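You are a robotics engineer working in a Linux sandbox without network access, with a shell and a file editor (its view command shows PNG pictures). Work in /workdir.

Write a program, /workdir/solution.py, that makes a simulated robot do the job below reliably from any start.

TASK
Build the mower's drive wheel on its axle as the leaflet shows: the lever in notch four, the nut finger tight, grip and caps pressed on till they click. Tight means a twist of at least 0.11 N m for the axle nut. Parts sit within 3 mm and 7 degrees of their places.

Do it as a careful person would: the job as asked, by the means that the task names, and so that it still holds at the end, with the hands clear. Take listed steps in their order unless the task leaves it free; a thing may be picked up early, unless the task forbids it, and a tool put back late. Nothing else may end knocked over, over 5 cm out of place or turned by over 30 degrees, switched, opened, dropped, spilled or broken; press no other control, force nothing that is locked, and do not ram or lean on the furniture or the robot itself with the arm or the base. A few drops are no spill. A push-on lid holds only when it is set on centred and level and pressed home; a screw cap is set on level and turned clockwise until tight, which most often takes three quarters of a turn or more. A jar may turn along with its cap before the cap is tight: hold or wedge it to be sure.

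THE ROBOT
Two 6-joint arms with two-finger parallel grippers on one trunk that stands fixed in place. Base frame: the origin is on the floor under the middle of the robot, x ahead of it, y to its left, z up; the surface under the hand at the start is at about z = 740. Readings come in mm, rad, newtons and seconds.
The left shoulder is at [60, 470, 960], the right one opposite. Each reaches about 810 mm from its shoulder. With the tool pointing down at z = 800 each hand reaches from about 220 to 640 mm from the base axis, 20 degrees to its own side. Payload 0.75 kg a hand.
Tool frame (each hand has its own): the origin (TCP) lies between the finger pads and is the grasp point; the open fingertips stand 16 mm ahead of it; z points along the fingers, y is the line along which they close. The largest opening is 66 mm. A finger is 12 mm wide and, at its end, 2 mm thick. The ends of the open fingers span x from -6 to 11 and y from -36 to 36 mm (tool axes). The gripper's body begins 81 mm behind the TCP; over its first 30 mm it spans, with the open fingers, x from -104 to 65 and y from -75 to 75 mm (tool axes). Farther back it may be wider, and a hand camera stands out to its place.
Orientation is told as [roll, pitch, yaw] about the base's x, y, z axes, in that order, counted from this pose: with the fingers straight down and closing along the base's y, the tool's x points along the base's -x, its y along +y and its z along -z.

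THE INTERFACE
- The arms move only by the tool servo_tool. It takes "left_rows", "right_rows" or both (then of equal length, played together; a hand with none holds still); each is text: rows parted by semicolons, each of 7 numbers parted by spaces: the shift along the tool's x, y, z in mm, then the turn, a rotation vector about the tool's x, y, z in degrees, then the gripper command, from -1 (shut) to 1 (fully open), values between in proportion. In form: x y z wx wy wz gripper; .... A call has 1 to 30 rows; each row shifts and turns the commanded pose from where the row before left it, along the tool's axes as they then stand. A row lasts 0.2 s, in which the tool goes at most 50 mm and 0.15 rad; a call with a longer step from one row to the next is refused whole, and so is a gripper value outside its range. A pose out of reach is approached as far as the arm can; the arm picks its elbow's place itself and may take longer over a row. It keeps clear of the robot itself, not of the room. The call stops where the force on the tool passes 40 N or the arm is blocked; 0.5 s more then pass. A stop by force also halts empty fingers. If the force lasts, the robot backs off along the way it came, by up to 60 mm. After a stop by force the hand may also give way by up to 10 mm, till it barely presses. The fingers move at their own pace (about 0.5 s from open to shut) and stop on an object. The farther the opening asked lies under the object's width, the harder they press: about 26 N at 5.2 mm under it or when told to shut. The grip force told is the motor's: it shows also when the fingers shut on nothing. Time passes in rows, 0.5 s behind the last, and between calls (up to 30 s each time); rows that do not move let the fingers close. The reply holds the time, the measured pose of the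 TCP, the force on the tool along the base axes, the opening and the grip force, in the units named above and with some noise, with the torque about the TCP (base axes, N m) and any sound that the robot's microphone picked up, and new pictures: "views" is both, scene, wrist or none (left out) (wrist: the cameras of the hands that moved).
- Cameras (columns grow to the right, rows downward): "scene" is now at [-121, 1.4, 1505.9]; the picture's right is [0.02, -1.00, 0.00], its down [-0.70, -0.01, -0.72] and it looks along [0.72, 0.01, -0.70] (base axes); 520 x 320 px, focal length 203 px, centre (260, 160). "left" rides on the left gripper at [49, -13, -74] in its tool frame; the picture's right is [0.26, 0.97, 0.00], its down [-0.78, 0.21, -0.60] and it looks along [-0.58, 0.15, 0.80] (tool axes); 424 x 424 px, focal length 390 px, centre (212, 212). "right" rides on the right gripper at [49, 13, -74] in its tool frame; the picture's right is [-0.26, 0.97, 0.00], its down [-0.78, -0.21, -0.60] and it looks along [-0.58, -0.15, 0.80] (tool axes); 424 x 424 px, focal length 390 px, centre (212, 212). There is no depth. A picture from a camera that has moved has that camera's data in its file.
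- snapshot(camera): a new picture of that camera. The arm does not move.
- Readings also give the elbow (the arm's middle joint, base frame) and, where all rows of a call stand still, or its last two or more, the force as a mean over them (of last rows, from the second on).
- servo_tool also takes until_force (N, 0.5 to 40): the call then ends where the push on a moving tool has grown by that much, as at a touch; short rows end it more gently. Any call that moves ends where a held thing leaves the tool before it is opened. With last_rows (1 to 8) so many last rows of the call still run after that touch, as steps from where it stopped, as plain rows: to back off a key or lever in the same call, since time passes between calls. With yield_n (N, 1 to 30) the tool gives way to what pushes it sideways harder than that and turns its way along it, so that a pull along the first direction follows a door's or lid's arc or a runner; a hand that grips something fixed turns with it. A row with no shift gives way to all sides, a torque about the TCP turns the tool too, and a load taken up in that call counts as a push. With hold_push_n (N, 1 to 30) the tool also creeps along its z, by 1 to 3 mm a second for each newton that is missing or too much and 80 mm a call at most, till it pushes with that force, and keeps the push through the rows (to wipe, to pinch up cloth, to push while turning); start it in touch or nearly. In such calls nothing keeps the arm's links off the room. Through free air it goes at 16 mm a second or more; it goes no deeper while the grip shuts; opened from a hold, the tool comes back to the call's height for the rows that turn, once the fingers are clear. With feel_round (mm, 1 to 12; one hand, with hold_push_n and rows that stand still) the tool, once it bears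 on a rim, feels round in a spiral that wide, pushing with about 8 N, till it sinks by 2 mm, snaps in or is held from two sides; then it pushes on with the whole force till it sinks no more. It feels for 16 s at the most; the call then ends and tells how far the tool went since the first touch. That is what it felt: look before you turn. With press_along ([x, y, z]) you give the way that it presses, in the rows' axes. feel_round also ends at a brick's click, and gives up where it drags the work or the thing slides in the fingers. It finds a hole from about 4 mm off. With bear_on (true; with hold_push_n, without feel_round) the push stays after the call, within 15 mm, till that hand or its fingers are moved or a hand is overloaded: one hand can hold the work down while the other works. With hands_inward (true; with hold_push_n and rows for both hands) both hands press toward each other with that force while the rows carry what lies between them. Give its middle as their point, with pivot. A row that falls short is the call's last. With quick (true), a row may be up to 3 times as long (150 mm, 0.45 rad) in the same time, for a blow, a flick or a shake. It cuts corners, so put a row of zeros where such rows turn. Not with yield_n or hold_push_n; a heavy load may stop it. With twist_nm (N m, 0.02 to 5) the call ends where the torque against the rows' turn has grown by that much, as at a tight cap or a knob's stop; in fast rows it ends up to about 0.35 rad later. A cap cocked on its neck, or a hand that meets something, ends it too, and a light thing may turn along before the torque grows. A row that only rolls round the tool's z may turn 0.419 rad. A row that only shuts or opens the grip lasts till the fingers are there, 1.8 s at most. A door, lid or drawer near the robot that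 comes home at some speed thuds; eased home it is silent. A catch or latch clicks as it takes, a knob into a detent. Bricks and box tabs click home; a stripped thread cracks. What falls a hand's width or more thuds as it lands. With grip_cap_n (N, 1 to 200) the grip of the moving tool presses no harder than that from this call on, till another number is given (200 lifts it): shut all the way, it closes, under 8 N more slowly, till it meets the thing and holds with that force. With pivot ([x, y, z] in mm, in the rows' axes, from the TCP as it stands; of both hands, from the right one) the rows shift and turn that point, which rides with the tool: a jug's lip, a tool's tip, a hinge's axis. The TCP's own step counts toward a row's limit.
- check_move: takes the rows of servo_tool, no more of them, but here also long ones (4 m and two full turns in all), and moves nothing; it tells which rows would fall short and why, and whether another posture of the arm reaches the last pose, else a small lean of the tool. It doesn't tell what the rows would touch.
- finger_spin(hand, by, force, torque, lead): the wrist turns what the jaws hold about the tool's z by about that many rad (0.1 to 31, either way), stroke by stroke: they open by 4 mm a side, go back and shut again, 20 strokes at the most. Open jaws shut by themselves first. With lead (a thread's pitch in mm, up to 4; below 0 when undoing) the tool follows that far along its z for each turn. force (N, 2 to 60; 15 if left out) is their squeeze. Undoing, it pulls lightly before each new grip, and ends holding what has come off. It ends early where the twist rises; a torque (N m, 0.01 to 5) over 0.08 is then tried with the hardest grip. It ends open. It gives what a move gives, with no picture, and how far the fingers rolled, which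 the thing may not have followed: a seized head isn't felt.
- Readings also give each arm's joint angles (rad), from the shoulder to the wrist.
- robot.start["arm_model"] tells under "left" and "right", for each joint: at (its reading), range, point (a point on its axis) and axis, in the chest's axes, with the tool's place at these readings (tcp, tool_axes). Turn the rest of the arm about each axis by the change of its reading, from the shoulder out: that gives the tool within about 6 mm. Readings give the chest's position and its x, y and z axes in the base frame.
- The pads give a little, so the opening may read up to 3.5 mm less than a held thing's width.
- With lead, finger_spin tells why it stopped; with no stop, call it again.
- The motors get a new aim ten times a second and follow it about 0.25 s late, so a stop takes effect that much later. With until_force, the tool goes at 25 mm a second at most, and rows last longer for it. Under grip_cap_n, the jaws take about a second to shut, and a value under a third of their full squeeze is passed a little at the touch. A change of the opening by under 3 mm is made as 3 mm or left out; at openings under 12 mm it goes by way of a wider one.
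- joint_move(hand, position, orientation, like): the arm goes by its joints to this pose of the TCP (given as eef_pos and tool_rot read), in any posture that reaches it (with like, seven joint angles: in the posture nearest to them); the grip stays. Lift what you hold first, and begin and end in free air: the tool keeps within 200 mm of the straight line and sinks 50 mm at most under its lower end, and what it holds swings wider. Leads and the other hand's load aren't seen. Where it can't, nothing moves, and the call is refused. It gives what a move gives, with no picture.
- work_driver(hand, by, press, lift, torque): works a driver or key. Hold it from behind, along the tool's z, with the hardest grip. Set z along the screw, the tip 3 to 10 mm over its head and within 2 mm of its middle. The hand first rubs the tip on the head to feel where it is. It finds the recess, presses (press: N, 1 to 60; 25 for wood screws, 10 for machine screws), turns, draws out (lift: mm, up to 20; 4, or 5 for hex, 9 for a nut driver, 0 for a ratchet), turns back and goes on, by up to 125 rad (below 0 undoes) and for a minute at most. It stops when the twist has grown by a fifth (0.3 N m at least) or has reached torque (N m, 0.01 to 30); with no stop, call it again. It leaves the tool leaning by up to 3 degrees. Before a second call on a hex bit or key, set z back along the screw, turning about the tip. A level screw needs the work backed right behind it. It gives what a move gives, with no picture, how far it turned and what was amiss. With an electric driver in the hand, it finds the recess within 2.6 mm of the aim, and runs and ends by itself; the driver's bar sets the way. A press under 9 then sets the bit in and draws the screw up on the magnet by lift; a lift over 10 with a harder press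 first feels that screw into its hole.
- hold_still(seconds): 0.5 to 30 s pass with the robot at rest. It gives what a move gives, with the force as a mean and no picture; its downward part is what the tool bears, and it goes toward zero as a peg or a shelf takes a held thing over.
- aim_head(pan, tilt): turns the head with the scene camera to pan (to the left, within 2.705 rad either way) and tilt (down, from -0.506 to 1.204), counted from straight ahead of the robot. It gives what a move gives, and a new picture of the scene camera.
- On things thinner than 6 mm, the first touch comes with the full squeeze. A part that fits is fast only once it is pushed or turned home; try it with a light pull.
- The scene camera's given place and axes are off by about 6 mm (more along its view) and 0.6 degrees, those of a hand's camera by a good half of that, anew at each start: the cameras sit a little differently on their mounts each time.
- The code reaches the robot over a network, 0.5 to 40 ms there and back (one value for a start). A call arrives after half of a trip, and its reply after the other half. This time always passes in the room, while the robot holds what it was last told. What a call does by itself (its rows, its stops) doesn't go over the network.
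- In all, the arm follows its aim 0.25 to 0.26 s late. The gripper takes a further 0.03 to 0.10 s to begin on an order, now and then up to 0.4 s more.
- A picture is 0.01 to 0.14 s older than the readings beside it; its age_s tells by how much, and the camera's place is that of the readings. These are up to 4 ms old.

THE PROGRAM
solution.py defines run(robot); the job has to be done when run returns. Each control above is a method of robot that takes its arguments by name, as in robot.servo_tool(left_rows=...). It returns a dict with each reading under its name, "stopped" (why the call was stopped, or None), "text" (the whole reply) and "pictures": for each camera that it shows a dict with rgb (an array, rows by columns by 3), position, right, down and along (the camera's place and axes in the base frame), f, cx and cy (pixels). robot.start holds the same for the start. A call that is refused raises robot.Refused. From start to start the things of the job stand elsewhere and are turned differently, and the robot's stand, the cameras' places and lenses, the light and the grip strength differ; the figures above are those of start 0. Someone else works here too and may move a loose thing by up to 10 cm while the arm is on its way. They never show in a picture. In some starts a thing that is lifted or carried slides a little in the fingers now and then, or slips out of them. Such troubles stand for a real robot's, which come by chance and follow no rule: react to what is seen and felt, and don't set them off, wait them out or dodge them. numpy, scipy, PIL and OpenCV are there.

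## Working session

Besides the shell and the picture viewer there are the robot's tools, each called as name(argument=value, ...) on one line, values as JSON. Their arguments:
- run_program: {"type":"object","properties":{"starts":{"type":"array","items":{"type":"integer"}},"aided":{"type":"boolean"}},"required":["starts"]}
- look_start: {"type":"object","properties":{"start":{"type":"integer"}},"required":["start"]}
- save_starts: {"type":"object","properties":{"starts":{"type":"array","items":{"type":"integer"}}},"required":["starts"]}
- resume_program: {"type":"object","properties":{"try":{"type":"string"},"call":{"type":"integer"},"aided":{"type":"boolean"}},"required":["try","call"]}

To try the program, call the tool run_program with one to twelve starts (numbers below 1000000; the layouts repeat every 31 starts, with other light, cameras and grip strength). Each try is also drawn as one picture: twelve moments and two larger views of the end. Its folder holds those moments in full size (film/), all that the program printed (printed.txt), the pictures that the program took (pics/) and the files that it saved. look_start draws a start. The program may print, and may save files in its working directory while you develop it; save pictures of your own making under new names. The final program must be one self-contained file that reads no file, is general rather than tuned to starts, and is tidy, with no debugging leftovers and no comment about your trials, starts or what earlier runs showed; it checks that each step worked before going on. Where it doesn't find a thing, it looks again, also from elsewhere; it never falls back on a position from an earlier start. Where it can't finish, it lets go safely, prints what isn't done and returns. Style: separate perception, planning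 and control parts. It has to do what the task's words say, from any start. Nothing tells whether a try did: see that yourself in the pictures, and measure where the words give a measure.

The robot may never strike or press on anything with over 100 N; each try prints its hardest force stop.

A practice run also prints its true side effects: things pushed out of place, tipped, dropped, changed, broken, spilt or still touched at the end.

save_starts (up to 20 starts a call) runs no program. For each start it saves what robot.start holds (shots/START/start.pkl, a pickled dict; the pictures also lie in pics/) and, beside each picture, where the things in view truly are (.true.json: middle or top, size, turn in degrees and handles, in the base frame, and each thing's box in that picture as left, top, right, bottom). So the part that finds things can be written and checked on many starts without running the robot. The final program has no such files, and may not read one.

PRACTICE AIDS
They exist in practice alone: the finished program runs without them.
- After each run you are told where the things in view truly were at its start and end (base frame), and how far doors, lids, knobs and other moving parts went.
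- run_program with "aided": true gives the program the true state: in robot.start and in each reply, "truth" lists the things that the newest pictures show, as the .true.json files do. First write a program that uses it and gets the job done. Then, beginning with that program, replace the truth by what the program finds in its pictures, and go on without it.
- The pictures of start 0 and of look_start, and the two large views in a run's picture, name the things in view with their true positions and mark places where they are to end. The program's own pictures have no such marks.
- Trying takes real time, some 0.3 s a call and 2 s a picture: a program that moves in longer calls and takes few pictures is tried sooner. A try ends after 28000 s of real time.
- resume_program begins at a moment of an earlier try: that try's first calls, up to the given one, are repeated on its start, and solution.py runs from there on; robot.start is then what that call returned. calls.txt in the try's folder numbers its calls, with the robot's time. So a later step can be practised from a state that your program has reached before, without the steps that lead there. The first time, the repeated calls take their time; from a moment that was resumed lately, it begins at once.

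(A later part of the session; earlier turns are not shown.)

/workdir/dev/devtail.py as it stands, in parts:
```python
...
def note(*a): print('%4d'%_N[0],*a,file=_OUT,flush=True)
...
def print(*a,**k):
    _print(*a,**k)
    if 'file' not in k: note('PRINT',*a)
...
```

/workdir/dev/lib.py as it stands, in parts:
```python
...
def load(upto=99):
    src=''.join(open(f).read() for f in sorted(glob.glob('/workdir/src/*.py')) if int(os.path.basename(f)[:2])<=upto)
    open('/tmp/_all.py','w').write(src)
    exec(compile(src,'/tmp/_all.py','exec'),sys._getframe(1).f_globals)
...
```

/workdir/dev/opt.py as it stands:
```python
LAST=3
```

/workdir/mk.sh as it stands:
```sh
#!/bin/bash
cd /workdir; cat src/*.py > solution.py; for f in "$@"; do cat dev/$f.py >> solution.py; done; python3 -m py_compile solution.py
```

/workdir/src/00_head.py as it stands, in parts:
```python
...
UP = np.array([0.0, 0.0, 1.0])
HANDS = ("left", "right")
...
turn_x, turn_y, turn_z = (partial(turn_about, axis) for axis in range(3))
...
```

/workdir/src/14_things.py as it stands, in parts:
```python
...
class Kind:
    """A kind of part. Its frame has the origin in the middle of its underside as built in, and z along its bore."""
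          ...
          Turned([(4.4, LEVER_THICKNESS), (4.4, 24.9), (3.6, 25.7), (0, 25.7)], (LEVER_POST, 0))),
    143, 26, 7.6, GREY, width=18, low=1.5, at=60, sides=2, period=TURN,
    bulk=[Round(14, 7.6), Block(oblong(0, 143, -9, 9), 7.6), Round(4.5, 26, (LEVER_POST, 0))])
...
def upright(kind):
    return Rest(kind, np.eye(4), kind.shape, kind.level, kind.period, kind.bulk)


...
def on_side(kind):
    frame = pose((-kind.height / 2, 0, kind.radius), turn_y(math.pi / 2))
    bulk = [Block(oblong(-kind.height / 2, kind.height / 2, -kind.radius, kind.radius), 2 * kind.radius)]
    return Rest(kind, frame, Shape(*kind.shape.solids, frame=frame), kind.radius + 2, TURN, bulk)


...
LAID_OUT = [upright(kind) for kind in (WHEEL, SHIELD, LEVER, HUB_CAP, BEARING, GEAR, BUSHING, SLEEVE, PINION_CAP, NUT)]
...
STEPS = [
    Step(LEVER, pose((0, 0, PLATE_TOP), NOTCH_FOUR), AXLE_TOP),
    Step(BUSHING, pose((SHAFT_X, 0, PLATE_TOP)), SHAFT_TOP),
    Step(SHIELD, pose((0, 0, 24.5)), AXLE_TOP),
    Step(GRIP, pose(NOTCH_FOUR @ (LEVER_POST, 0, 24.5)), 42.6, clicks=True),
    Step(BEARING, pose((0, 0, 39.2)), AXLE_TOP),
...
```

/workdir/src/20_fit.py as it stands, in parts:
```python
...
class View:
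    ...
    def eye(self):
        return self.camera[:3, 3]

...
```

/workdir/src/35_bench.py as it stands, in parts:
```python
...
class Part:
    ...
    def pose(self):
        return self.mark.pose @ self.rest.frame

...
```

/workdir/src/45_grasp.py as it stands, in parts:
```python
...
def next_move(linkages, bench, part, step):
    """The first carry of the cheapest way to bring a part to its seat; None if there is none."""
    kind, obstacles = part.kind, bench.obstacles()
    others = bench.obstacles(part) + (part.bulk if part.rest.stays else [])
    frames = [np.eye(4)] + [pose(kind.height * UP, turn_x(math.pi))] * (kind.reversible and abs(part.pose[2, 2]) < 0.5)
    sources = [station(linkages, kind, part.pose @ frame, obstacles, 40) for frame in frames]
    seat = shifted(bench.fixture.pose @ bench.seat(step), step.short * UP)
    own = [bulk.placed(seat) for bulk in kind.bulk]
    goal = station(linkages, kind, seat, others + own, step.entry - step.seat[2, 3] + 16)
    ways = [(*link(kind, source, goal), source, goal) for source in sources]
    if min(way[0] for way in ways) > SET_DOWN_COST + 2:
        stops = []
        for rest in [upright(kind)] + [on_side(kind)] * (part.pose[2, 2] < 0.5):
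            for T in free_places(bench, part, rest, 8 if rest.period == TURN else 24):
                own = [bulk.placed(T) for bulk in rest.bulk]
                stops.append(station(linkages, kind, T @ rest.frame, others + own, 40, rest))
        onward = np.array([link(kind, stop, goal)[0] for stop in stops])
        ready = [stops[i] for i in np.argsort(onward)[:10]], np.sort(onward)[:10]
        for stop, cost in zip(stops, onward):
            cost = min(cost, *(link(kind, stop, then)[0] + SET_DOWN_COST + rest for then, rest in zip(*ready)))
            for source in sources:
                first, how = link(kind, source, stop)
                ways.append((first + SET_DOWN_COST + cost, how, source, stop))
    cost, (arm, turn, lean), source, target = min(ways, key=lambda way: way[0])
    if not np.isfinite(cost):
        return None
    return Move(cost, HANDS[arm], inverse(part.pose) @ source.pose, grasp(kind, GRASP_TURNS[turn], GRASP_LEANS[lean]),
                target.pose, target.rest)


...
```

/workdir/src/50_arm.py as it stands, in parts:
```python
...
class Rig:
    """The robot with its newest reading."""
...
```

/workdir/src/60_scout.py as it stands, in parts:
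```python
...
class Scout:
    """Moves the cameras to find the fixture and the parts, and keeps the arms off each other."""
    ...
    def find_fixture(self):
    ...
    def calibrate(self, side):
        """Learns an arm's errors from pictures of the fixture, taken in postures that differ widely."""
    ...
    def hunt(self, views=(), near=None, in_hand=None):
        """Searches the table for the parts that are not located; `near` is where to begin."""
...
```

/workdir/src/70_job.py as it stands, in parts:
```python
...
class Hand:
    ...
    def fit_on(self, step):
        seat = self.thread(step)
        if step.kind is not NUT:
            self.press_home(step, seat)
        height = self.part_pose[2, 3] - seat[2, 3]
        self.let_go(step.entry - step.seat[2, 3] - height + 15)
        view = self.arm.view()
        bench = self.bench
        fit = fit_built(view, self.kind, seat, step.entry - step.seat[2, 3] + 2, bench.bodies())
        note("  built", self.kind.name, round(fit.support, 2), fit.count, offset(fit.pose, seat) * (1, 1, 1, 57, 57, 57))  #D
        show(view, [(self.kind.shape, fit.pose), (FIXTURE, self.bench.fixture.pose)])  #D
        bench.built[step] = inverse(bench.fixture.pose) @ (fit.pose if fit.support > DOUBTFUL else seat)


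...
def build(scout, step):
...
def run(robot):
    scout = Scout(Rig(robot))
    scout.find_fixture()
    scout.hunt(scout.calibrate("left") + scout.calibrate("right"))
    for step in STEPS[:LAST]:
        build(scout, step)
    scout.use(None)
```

View /workdir/runs/011_start0/film.png

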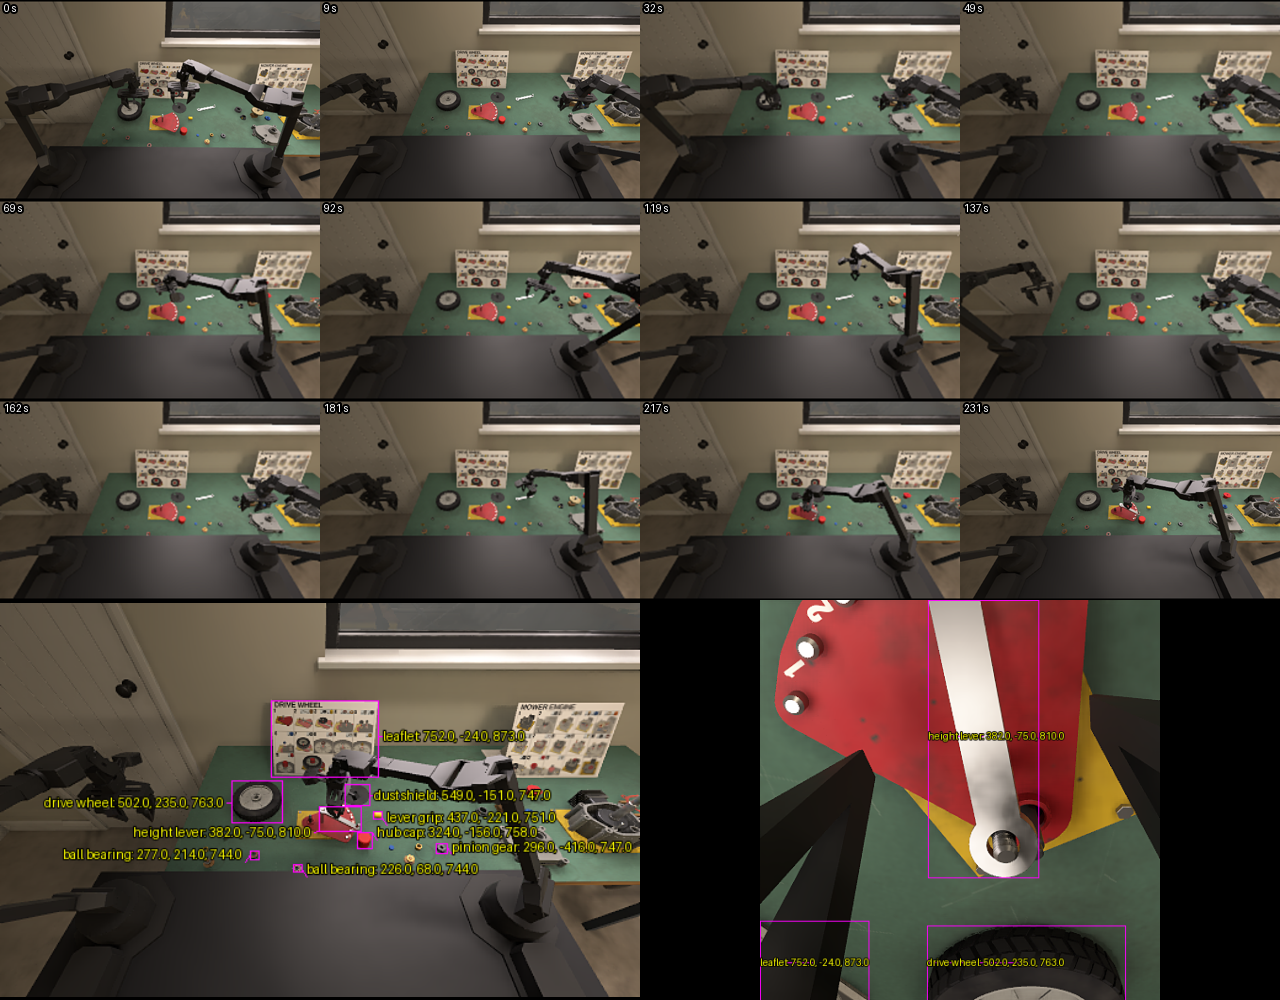

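```bash
cd /workdir; nproc; head -5 runs/011_start0/calls.txt; tail -3 runs/011_start0/calls.txt | cut -c1-200
cat >> dev/devtail.py <<'EOF'

RESUME=None
def _named():
    d={k:v for k,v in globals().items() if isinstance(v,Kind)}
    for k,v in list(d.items()): d['up'+k]=upright(v);d['side'+k]=on_side(v)
    d.update({'step%d'%i:s for i,s in enumerate(STEPS)});d.update({'laid%d'%i:s for i,s in enumerate(LAID_OUT)})
    d.update({'cls'+k:v for k,v in globals().items() if isinstance(v,type) and v.__module__==Kind.__module__})
    return d
import types as _ty
def _rebuild(name): 
    c=globals()[name];return c.__new__(c)
def _enc(o,memo,ids):
    if id(o) in ids: return ('@',ids[id(o)])
    if isinstance(o,Spy): return ('@','robot')
    if id(o) in memo: return ('#',id(o))
    if type(o).__module__==Kind.__module__ and hasattr(o,'__dict__'):
        memo[id(o)]=None;memo[id(o)]=(type(o).__name__,{k:_enc(v,memo,ids) for k,v in o.__dict__.items() if k not in('edge_maps','openness')});return ('#',id(o))
    if isinstance(o,dict): return ('d',[(_enc(k,memo,ids),_enc(v,memo,ids)) for k,v in o.items()])
    if isinstance(o,(list,tuple,set)): return (type(o).__name__,[_enc(v,memo,ids) for v in o])
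    return ('v',o)
def checkpoint(scout,tag=''):
    memo={};root=_enc(scout,memo,{id(v):k for k,v in _named().items()})
    _pk.dump((root,memo),open('state_%d.pkl'%_N[0],'wb'));note('CHECKPOINT',tag)
def restore(path,robot):
    root,memo=_pk.load(open(path,'rb'));names=_named();names['robot']=robot
    objs={i:_rebuild(c) for i,(c,_) in memo.items()}
    def dec(e):
        t,v=e
        if t=='@': return names[v]
        if t=='#': return objs[v]
        if t=='d': return {dec(a):dec(b) for a,b in v}
        if t=='v': return v
        return {'list':list,'tuple':tuple,'set':set}[t](dec(x) for x in v)
    for i,(c,d) in memo.items(): objs[i].__dict__.update({k:dec(v) for k,v in d.items()})
    return dec(root)
def resumed(robot):
    if not RESUME: return None
    _N[0]=RESUME[1];s=restore('/workdir/runs/%s/state_%d.pkl'%RESUME,robot)
    for side in HANDS: note('resume',side,np.array(robot.start[side+'_eef_pos'])-s.rig.reading[side+'_eef_pos'])
    s.rig.reading=robot.start;return s
def truth(rig,*names):
    for t in rig.reading.get('truth',[]):
        if any(n in str(t.get('name')) for n in names): note('   TRUTH',{k:v for k,v in t.items() if k in('name','middle','top','turn','size')})
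EOF
python3 - <<'EOF'
import re
p='/workdir/src/45_grasp.py';s=open(p).read()
s=s.replace("""    frames = [np.eye(4)] + [pose(kind.height * UP, turn_x(math.pi))] * (kind.reversible and abs(part.pose[2, 2]) < 0.5)
""","""    lying = bool(part.pose[2, 2] < 0.5)
    frames = [np.eye(4)] + [pose(kind.height * UP, turn_x(math.pi))] * (kind.reversible and lying)
""").replace("[on_side(kind)] * (part.pose[2, 2] < 0.5)","[on_side(kind)] * lying")
open(p,'w').write(s)
p='/workdir/src/70_job.py';s=open(p).read()
s=s.replace("""    scout = Scout(Rig(robot))
    scout.find_fixture()
    scout.hunt(scout.calibrate("left") + scout.calibrate("right"))
    for step in STEPS[:LAST]:
        build(scout, step)
""","""    scout = resumed(robot)
    if not scout:
        scout = Scout(Rig(robot))
        scout.find_fixture()
        scout.hunt(scout.calibrate("left") + scout.calibrate("right"))
    for step in STEPS[:LAST]:
        if step not in scout.bench.built:
            checkpoint(scout, step.kind.name)
            build(scout, step)
    checkpoint(scout)
""")
s=s.replace("""        bench.built[step] = inverse""","""        truth(self.rig, self.kind.name, "axle")  #D
        bench.built[step] = inverse""")
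open(p,'w').write(s)
p='/workdir/src/14_things.py';s=open(p).read()
s=s.replace("width=18, low=1.5, at=60, sides=2","width=28, low=1.0, at=0, sides=2")
open(p,'w').write(s)
import pickle
L=pickle.load(open('/workdir/runs/011_start0/log.pkl','rb'))
print(L[-1][2]['text']); print(L[-1][2].get('truth'))
EOF
echo "LAST=14" > dev/opt.py; ./mk.sh devtail opt
```

```text
2
1 3.9 s servo_tool
2 8.1 s servo_tool
3 9.1 s aim_head
4 14.5 s servo_tool
5 17.6 s servo_tool
68 226.8 s servo_tool
69 230.3 s servo_tool
70 231.4 s servo_tool
clock: 231.4
left_eef_pos: [266.1, 470.4, 973.4]
left_tool_rot: [0.01, -0.051, -0.012]
left_contact_force: [0.8, 0.7, -0.6]
left_mean force: [0.38, -0.31, -0.02]
left_wrist_torque: [-0.01, 0.0, -0.02]
left_gripper_width: 66.0
left_grasp_force: 0.0
left_joint angles: [0.009, -0.506, 0.0, 2.342, -0.01, 1.257, -0.002]
left_elbow: [-32.8, 470.8, 1251.1]
right_eef_pos: [385.8, -64.5, 858.7]
right_tool_rot: [-0.051, 0.033, 1.29]
right_contact_force: [-0.2, 0.0, -2.9]
right_mean force: [-0.43, -0.57, -2.67]
right_wrist_torque: [0.09, -0.07, 0.01]
right_gripper_width: 65.7
right_grasp_force: 0.0
right_joint angles: [0.916, 0.695, 0.0, 1.197, -0.061, 1.265, -0.356]
right_elbow: [205.0, -280.9, 1153.2]
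right joints allow a turn about the tool's z of: [3.316, -2.618]
chest position: [0.0, 0.0, 960.0]
chest axes: [[1.0, 0.0, 0.0], [0.0, 1.0, 0.0], [0.0, 0.0, 1.0]]
head pan, tilt: [0.002, 0.848]
[{'name': 'height lever', 'centre': [382.0, -75.0, 810.0], 'size': [157.0, 28.0, 26.0], 'yaw': -108.0, 'tilt': 23, 'foot_top_z': [768.0, 853.0]}, {'name': 'dust shield', 'centre': [549.0, -151.0, 747.0], 'size': [114.0, 114.0, 15.0], 'yaw': -151.0, 'tilt': 0, 'foot_top_z': [740.0, 755.0]}, {'name': 'pinion gear', 'centre': [296.0, -416.0, 747.0], 'size': [32.0, 31.0, 14.0], 'yaw': 118.0, 'tilt': 0, 'foot_top_z': [740.0, 754.0]}, {'name': 'ball bearing', 'centre': [277.0, 214.0, 744.0], 'size': [28.0, 28.0, 9.0], 'yaw': 83.0, 'tilt': 0, 'foot_top_z': [740.0, 749.0]}, {'name': 'ball bearing', 'centre': [226.0, 68.0, 744.0], 'size': [28.0, 28.0, 9.0], 'yaw': 42.0, 'tilt': 0, 'foot_top_z': [740.0, 749.0]}, {'name': 'spacer sleeve', 'centre': [342.0, 323.0, 750.0], 'size': [17.0, 17.0, 20.0], 'yaw': 62.0, 'tilt': 0, 'foot_top_z': [740.0, 760.0]}, {'name': 'drive wheel', 'centre': [502.0, 235.0, 763.0], 'size': [187.0, 187.0, 46.0], 'yaw': 79.0, 'tilt': 0, 'foot_top_z': [740.0, 786.0]}, {'name': 'lever grip', 'centre': [437.0, -221.0, 751.0], 'size': [22.0, 22.0, 28.0], 'yaw': -98.0, 'tilt': 90, 'foot_top_z': [740.0, 762.0]}, {'name': 'hub cap', 'centre': [324.0, -156.0, 758.0], 'size': [46.0, 46.0, 37.0], 'yaw': -170.0, 'tilt': 0, 'foot_top_z': [740.0, 777.0]}, {'name': 'leaflet', 'centre': [752.0, -24.0, 873.0], 'size': [420.0, 193.0, 265.0], 'yaw': -92.0, 'tilt': 0, 'foot_top_z': [740.0, 1005.0]}]
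```

```bash
cd /workdir; sed -i "s/if k in('name','middle','top','turn','size')/if k!='size'/" dev/devtail.py; ./mk.sh devtail opt
```

```text
(no output)
```

run_program(starts=[0,3], aided=true)

```text
start 0: the program ran to its end; ended at 211 s after 58 calls; force stops 0; side effects: none; picture: runs/012_start0/film.png
truly, at the start (base frame, mm): height lever middle [540.0, -368.0, 753.0], turned -75.0 degrees; dust shield middle [549.0, -151.0, 747.0], turned -151.0 degrees; pinion gear middle [296.0, -416.0, 747.0], turned 118.0 degrees; ball bearing middle [277.0, 214.0, 744.0], turned 83.0 degrees; ball bearing middle [226.0, 68.0, 744.0], turned 42.0 degrees; spacer sleeve middle [342.0, 323.0, 750.0], turned 62.0 degrees; drive wheel middle [502.0, 235.0, 763.0], turned 79.0 degrees; lever grip middle [437.0, -221.0, 751.0], turned -98.0 degrees; pinion cap middle [301.0, -250.0, 744.0], turned 27.0 degrees; hub cap middle [324.0, -156.0, 758.0], turned -170.0 degrees
truly, at the end (base frame, mm): height lever middle [540.0, -368.0, 753.0], turned -75.0 degrees; dust shield middle [549.0, -151.0, 747.0], turned -151.0 degrees; pinion gear middle [296.0, -416.0, 747.0], turned 118.0 degrees; ball bearing middle [277.0, 214.0, 744.0], turned 83.0 degrees; ball bearing middle [226.0, 68.0, 744.0], turned 42.0 degrees; drive wheel middle [502.0, 235.0, 763.0], turned 79.0 degrees; lever grip middle [437.0, -221.0, 751.0], turned -98.0 degrees; pinion cap middle [301.0, -250.0, 744.0], turned 27.0 degrees; hub cap middle [324.0, -156.0, 758.0], turned -170.0 degrees; drive pulley middle [525.0, -615.0, 749.0], turned -90.0 degrees; crank gear middle [450.0, -620.0, 751.0], turned -55.0 degrees; camshaft middle [470.0, -710.0, 784.0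], turned -140.0 degrees; sump cover middle [302.0, -714.0, 766.0], turned -90.0 degrees
the height lever is not where it was
the height lever is not where it was
the height lever is not where it was
the height lever is not where it was
the height lever is not where it was
the height lever is not where it was
the height lever is not where it was
the height lever is not where it was
Traceback (most recent call last):
  File "solution.py", line 1981, in run
    try: _run(Spy(robot))
         ~~~~^^^^^^^^^^^^
  File "solution.py", line 1949, in run
    build(scout, step)
    ~~~~~^^^^^^^^^^^^^
  File "solution.py", line 1937, in build
    raise Trouble(f"the {step.kind.name} is not on")
<run_path>.Trouble: the height lever is not on

start 3: the program ran to its end; ended at 454 s after 229 calls; force stops 2, the hardest at 47 N; side effects: wh knob is still touched; picture: runs/012_start3/film.png
truly, at the start (base frame, mm): bronze bushing middle [458.0, -300.0, 748.0], turned -77.0 degrees; height lever middle [402.0, -586.0, 753.0], turned 28.0 degrees; dust shield middle [572.0, -351.0, 747.0], turned -67.0 degrees; pinion gear middle [358.0, -471.0, 747.0], turned -13.0 degrees; ball bearing middle [407.0, 55.0, 744.0], turned 113.0 degrees; drive wheel middle [574.0, 174.0, 763.0], turned -175.0 degrees; steel washer middle [300.0, 205.0, 755.0], turned -90.0 degrees; lever grip middle [459.0, -446.0, 751.0], turned 49.0 degrees; axle nut middle [391.0, 99.0, 745.0], turned 167.0 degrees; hub cap middle [594.0, -205.0, 758.0], turned 138.0 degrees; leaflet middle [806.0, -153.0, 873.0], turned -90.0 degrees
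truly, at the end (base frame, mm): height lever middle [433.0, -227.0, 771.0], turned -105.0 degrees; dust shield middle [450.0, -165.0, 773.0], turned -90.0 degrees; pinion gear middle [358.0, -471.0, 747.0], turned -13.0 degrees; ball bearing middle [329.0, -269.0, 744.0], turned -112.0 degrees; drive wheel middle [574.0, 174.0, 763.0], turned -175.0 degrees; steel washer middle [300.0, 205.0, 755.0], turned -90.0 degrees; lever grip middle [422.0, -294.0, 805.0], turned 24.0 degrees; hub cap middle [594.0, -205.0, 758.0], turned 138.0 degrees; leaflet middle [806.0, -153.0, 873.0], turned -90.0 degrees
the bronze bushing is not in the fingers, which stand at 0 mm
the bronze bushing is not in the fingers, which stand at 0 mm
Traceback (most recent call last):
  File "solution.py", line 1981, in run
    try: _run(Spy(robot))
         ~~~~^^^^^^^^^^^^
  File "solution.py", line 1949, in run
    build(scout, step)
    ~~~~~^^^^^^^^^^^^^
  File "solution.py", line 1931, in build
    return hand.fit_on(step)
           ~~~~~~~~~~~^^^^^^
  File "solution.py", line 1889, in fit_on
    seat = self.thread(step)
  File "solution.py", line 1874, in thread
    raise Askew(f"the {self.kind.name} does not go onto its shaft")
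<run_path>.Askew: the lever grip does not go onto its shaft
```

```bash
cd /workdir; grep -v "line up\|  hunt\|fixture [lr]" runs/012_start3/notes.txt | cut -c1-220; grep -v "line up\|  hunt\|fixture [lr]" runs/012_start0/notes.txt | sed -n 14,24p
```

```text
  27   found dust shield 0.87 [ 579.5 -348.8  742. ] -67
  27   found height lever 0.84 [ 352.7 -615.6  747.6] 28
  27   found drive wheel 0.82 [579.6 176.5 781. ] -3
  27   found ball bearing 0.83 [ 334.7 -266.6  748.5] 0
  27   found steel washer 0.82 [305.3 207.8 756.3] 0
  27   found pinion gear 0.8 [ 365.8 -468.2  754. ] 12
  27   found bronze washer 0.8 [ 312.4 -449.4  757. ] 0
  27   found hub cap 0.76 [ 598.8 -203.1  775. ] 0
  27   found pinion cap 0.76 [ 299.1 -596.4  748. ] 0
  27   found axle nut 0.75 [393.8  98.8 750. ] 48
  27   found bronze bushing 0.74 [ 463.1 -298.4  756. ] 0
  27   found spacer sleeve 0.74 [ 278.  -128.8  760. ] 0
  27   found lever grip 0.71 [ 466.3 -442.8  753. ] -131
  27   found ball bearing 0.66 [409.2  55.  748.5] 0
  27 CHECKPOINT height lever
  27 height lever right cost 0.3 lean -0.0 via None
  32     pick 25 [ 2.2  2.2 26.4]
  33     pick 4 [0.9 0.4 5.2]
  36   shut height lever 26.9 off [-0.5 -0.4 -0.4  0.2  0.1 -0.4]
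  38   held 0.74 271 26.9 [ 0.   0.2  0.5 -0.2 -1.1  0. ]
  40   held 0.74 271 26.9 [ 0.3  0.  -0.3 -0.1 -0.1 -0.1]
  40   fixture 0.83 350 [-0.5 -0.2  0.  -0.1 -0.1  0.1]
  47   poke [0. 0.] [ 0.4  0.4 -6.7 -0.1  0.2 -0.1]
  48   down [ 1.   3.6  2.8 -0.1 -0.5  0.9]
  49   push 6 [ 0.6  3.6  0.8 -0.1 -0.6  0.7] [-0.6, 2.0, 2.7] 0
  54   built height lever 0.8 96 [-0.1  0.3  2.8 -0.1 -0.3  2.6]
  54    TRUTH {'name': 'height lever', 'centre': [434.0, -227.0, 777.0], 'yaw': -104.0, 'tilt': 7, 'foot_top_z': [758.0, 796.0]}
  54 CHECKPOINT bronze bushing
  54 bronze bushing right cost 0.2 lean 7.0 via None
  58     pick 12.5 [ 0.7  0.7 15.4]
  59     pick 4 [0.4 0.4 6.7]
  64 STOP stopped in row 3 (right hand): the force on the tool passed its limit at 43 N (the readings are from after the stop); the commanded pose is now the measured one
  65   shut bronze bushing 0.0 off [ 0.1 -2.   6.6  1.1  0.8  0.9]
  65 PRINT the bronze bushing is not in the fingers, which stand at 0 mm
  68   found bronze bushing 0.7 [ 463.7 -298.6  756. ] 0
  68 bronze bushing right cost 0.2 lean 7.0 via None
  71     pick 12.5 [-1.8 -1.   6.6]
  72     pick 4 [-0.8 -0.1  6.4]
  75 STOP stopped in row 3 (right hand): the force on the tool passed its limit at 47 N (the readings are from after the stop); the commanded pose is now the measured one
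  76   shut bronze bushing 0.0 off [-0.9  0.6  6.2  0.3 -0.2  2. ]
  76 PRINT the bronze bushing is not in the fingers, which stand at 0 mm
  79   found bronze bushing 0.7 [ 463.8 -298.7  756. ] 0
  79 bronze bushing right cost 0.2 lean 7.0 via None
  82     pick 12.5 [-0.5 -1.   6.5]
  83     pick 4 [ 0.4 -0.6  6.3]
  87   shut bronze bushing 18.7 off [-0.9 -0.3  1.4 -0.1 -0.1 -0.7]
  89   held 0.66 286 18.7 [ 1.2  0.2 -0.6  0.4 -1.1  0.1]
  90   held 0.69 285 18.7 [ 0.4  0.  -0.4  0.1  0.5  0. ]
  90   fixture 0.75 563 [-0.3 -0.1 -0.3 -0.2  0.   0.1]
  98   poke [0. 0.] [ -0.5  -0.4 -10.7  -0.2   0.9   0. ]
  99   down [ 0.2 -0.3  3.8  0.1 -0.2 -0.2]
 100   push 6 [ 0.1 -0.2  3.7  0.4 -0.2 -0.4] [2.9, 3.0, 14.3] 0
 101   push 14 [ 0.1 -0.5  0.9  0.7 -0.5 -0.5] [3.0, 2.6, 17.0] 0
 102   push 22 [ 0.1 -0.6 -1.2  1.2 -0.9 -0.6] [4.0, 4.1, 31.7] 0
 106   built bronze bushing 0.75 137 [-0.2 -0.1  3.2  0.2 -0.  -0.1]
 106    TRUTH {'name': 'bronze bushing', 'centre': [450.0, -123.0, 768.0], 'yaw': 19.0, 'tilt': 2, 'foot_top_z': [760.0, 777.0]}
 106 CHECKPOINT dust shield
 106 dust shield right cost 0.2 lean 7.0 via None
 109     pick 15.5 [-2.6  0.1 13.3]
 110     pick 4 [-0.9  0.5  3.6]
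 114   shut dust shield 20.7 off [-0.5 -0.7 -1.2 -0.4  0.4 -0.5]
 116   held 0.64 362 20.7 [ 0.1  0.1  0.8  0.  -0.1 -0.2]
 117   held 0.67 362 20.7 [-0.1 -0.  -0.  -0.   0.2 -0.2]
 117   fixture 0.75 12 [-0.1 -0.1 -0.  -0.   0.  -0. ]
 125   poke [0. 0.] [-0.   1.4 -9.2  0.  -0.  -0.2]
 126   down [ 0.5  0.3  3.7  0.2 -0.3 -0.1]
 127   push 6 [ 0.5  0.1  2.9  0.1 -0.5 -0.3] [2.1, 1.2, 12.6] 0
 128   push 14 [ 0.7  0.1  2.9  0.1 -0.9 -0.5] [-2.3, -1.9, 21.7] 0
 129   push 22 [ 0.9  0.2  0.6  0.3 -1.4 -0.6] [3.9, 2.5, 27.9] 0
 134   built dust shield 0.67 287 [-0.2 -0.4  3.  -1.7  0.3 -1.2]
 134    TRUTH {'name': 'dust shield', 'centre': [450.0, -165.0, 776.0], 'yaw': -90.0, 'tilt': 3, 'foot_top_z': [765.0, 787.0]}
 134 CHECKPOINT lever grip
 134 lever grip right cost 3.5 lean 45.0 via None
 137     pick 24 [ 2.9  2.2 26.6]
 138     pick 4 [ 3.9 -1.1  5.8]
 142   shut lever grip 20.7 off [ 0.   0.3 -0.6 -0.7  1.1 -2. ]
 144   held 0.74 183 20.7 [-0.2 -0.2  0.7  0.6 -0.2  0.6]
 146   held 0.84 184 20.7 [ 0.5  0.1 -0.4  0.1  0.6  0.1]
 146   fixture 0.64 241 [ 0.   0.2 -0.   0.   0.   0.1]
 154   poke [0. 0.] [ 0.1  1.2 -0.1 -2.4 -1.9 -0.6]
 155   held 0.83 183 20.7 [ 0.5 -0.   0.3  0.1  1.7  0.1]
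 163   poke [0. 0.] [ 2.2  1.3 -0.3 -0.7 -0.6  0.7]
 164   held 0.83 184 20.7 [ 0.3 -0.   0.2  0.   0.8  0. ]
 170   poke [1.6 0. ] [ 0.2 -0.3 -0.5  0.3 -0.3  0.1]
 171   held 0.83 183 20.7 [ 0.4 -0.   0.2  0.1  1.1  0. ]
 176   poke [0.  1.6] [-0.1  0.3  0.  -0.  -0.1  0.2]
 177   held 0.83 183 20.7 [ 0.1 -0.1  0.1  0.1  0.2  0.1]
 183   poke [-1.6  0. ] [ 0.1 -1.3 -0.5  0.  -0.   0.2]
 184   held 0.83 183 20.7 [ 0. -0. -0.  0. -0.  0.]
 191   poke [-0.  -1.6] [ 0.  -0.3 -0.3  0.3  0.2 -0.2]
 192   held 0.82 183 20.7 [ 0.  -0.   0.   0.   0.1  0. ]
 196   poke [2.1 2.1] [-0.4 -1.  -0.2 -0.5 -0.1  0.3]
 197   held 0.83 183 20.7 [-0.  -0.1  0.   0.1  0.   0.1]
 205   poke [-0.8  2.9] [-0.6 -0.2 -2.3  0.2 -0.1  0.2]
 206   held 0.81 182 20.7 [ 0.8 -0.   0.6  0.   2.5  0. ]
 210   poke [-2.9  0.8] [ 1.4  0.8 -1.1  0.2  0.1 -0.2]
 211   held 0.83 182 20.7 [ 0.1 -0.   0.   0.   0.2  0. ]
 217   poke [-2.1 -2.1] [ 0.2 -0.7 -0.5  0.6 -0.1  0.2]
 218   held 0.83 182 20.7 [ 0.1 -0.   0.1  0.   0.3  0. ]
 221   poke [ 0.8 -2.9] [-0.1 -0.5 -0.5 -0.1 -0.   0.7]
 222   held 0.82 182 20.7 [-0.1 -0.  -0.1  0.1 -0.2  0. ]
 228   poke [ 2.9 -0.8] [-0.  -0.2 -0.5  0.2 -0.3  0.3]
 229   held 0.82 182 20.7 [ 0.2 -0.   0.1  0.   0.6  0. ]
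 229 PRINT Traceback (most recent call last):
  File "solution.py", line 1981, in run
    try: _run(Spy(robot))
         ~~~~^^^^^^^^^^^^
  File "solution.py", line 1949, in run
    build(scout, step)
    ~~~~~^^^^^^^^^^^^^
  File "solution.py", line 1931, in build
    return hand.fit_on(step)
           ~~~~~~~~~~~^^^^^^
  File "solution.py", line 1889, in fit_on
    seat = self.thread(step)
  File "solution.py", line 1874, in thread
    raise Askew(f"the {self.kind.name} does not go onto its shaft")
<run_path>.Askew: the lever grip does not go onto its shaft

  33   found lever grip 0.78 [ 438.1 -217.1  753. ] 83
  33 CHECKPOINT height lever
  33 height lever right cost 0.4 lean -7.0 via None
  35 PRINT the height lever is not where it was
  37   found height lever 0.75 [ 522.2 -301.5  747.6] -75
  37 height lever right cost 0.4 lean -7.0 via None
  38 PRINT the height lever is not where it was
  40   found height lever 0.78 [ 522.  -301.3  747.6] -75
  40 height lever right cost 0.4 lean -7.0 via None
  41 PRINT the height lever is not where it was
  43   found height lever 0.77 [ 522.1 -301.3  747.6] -75
```

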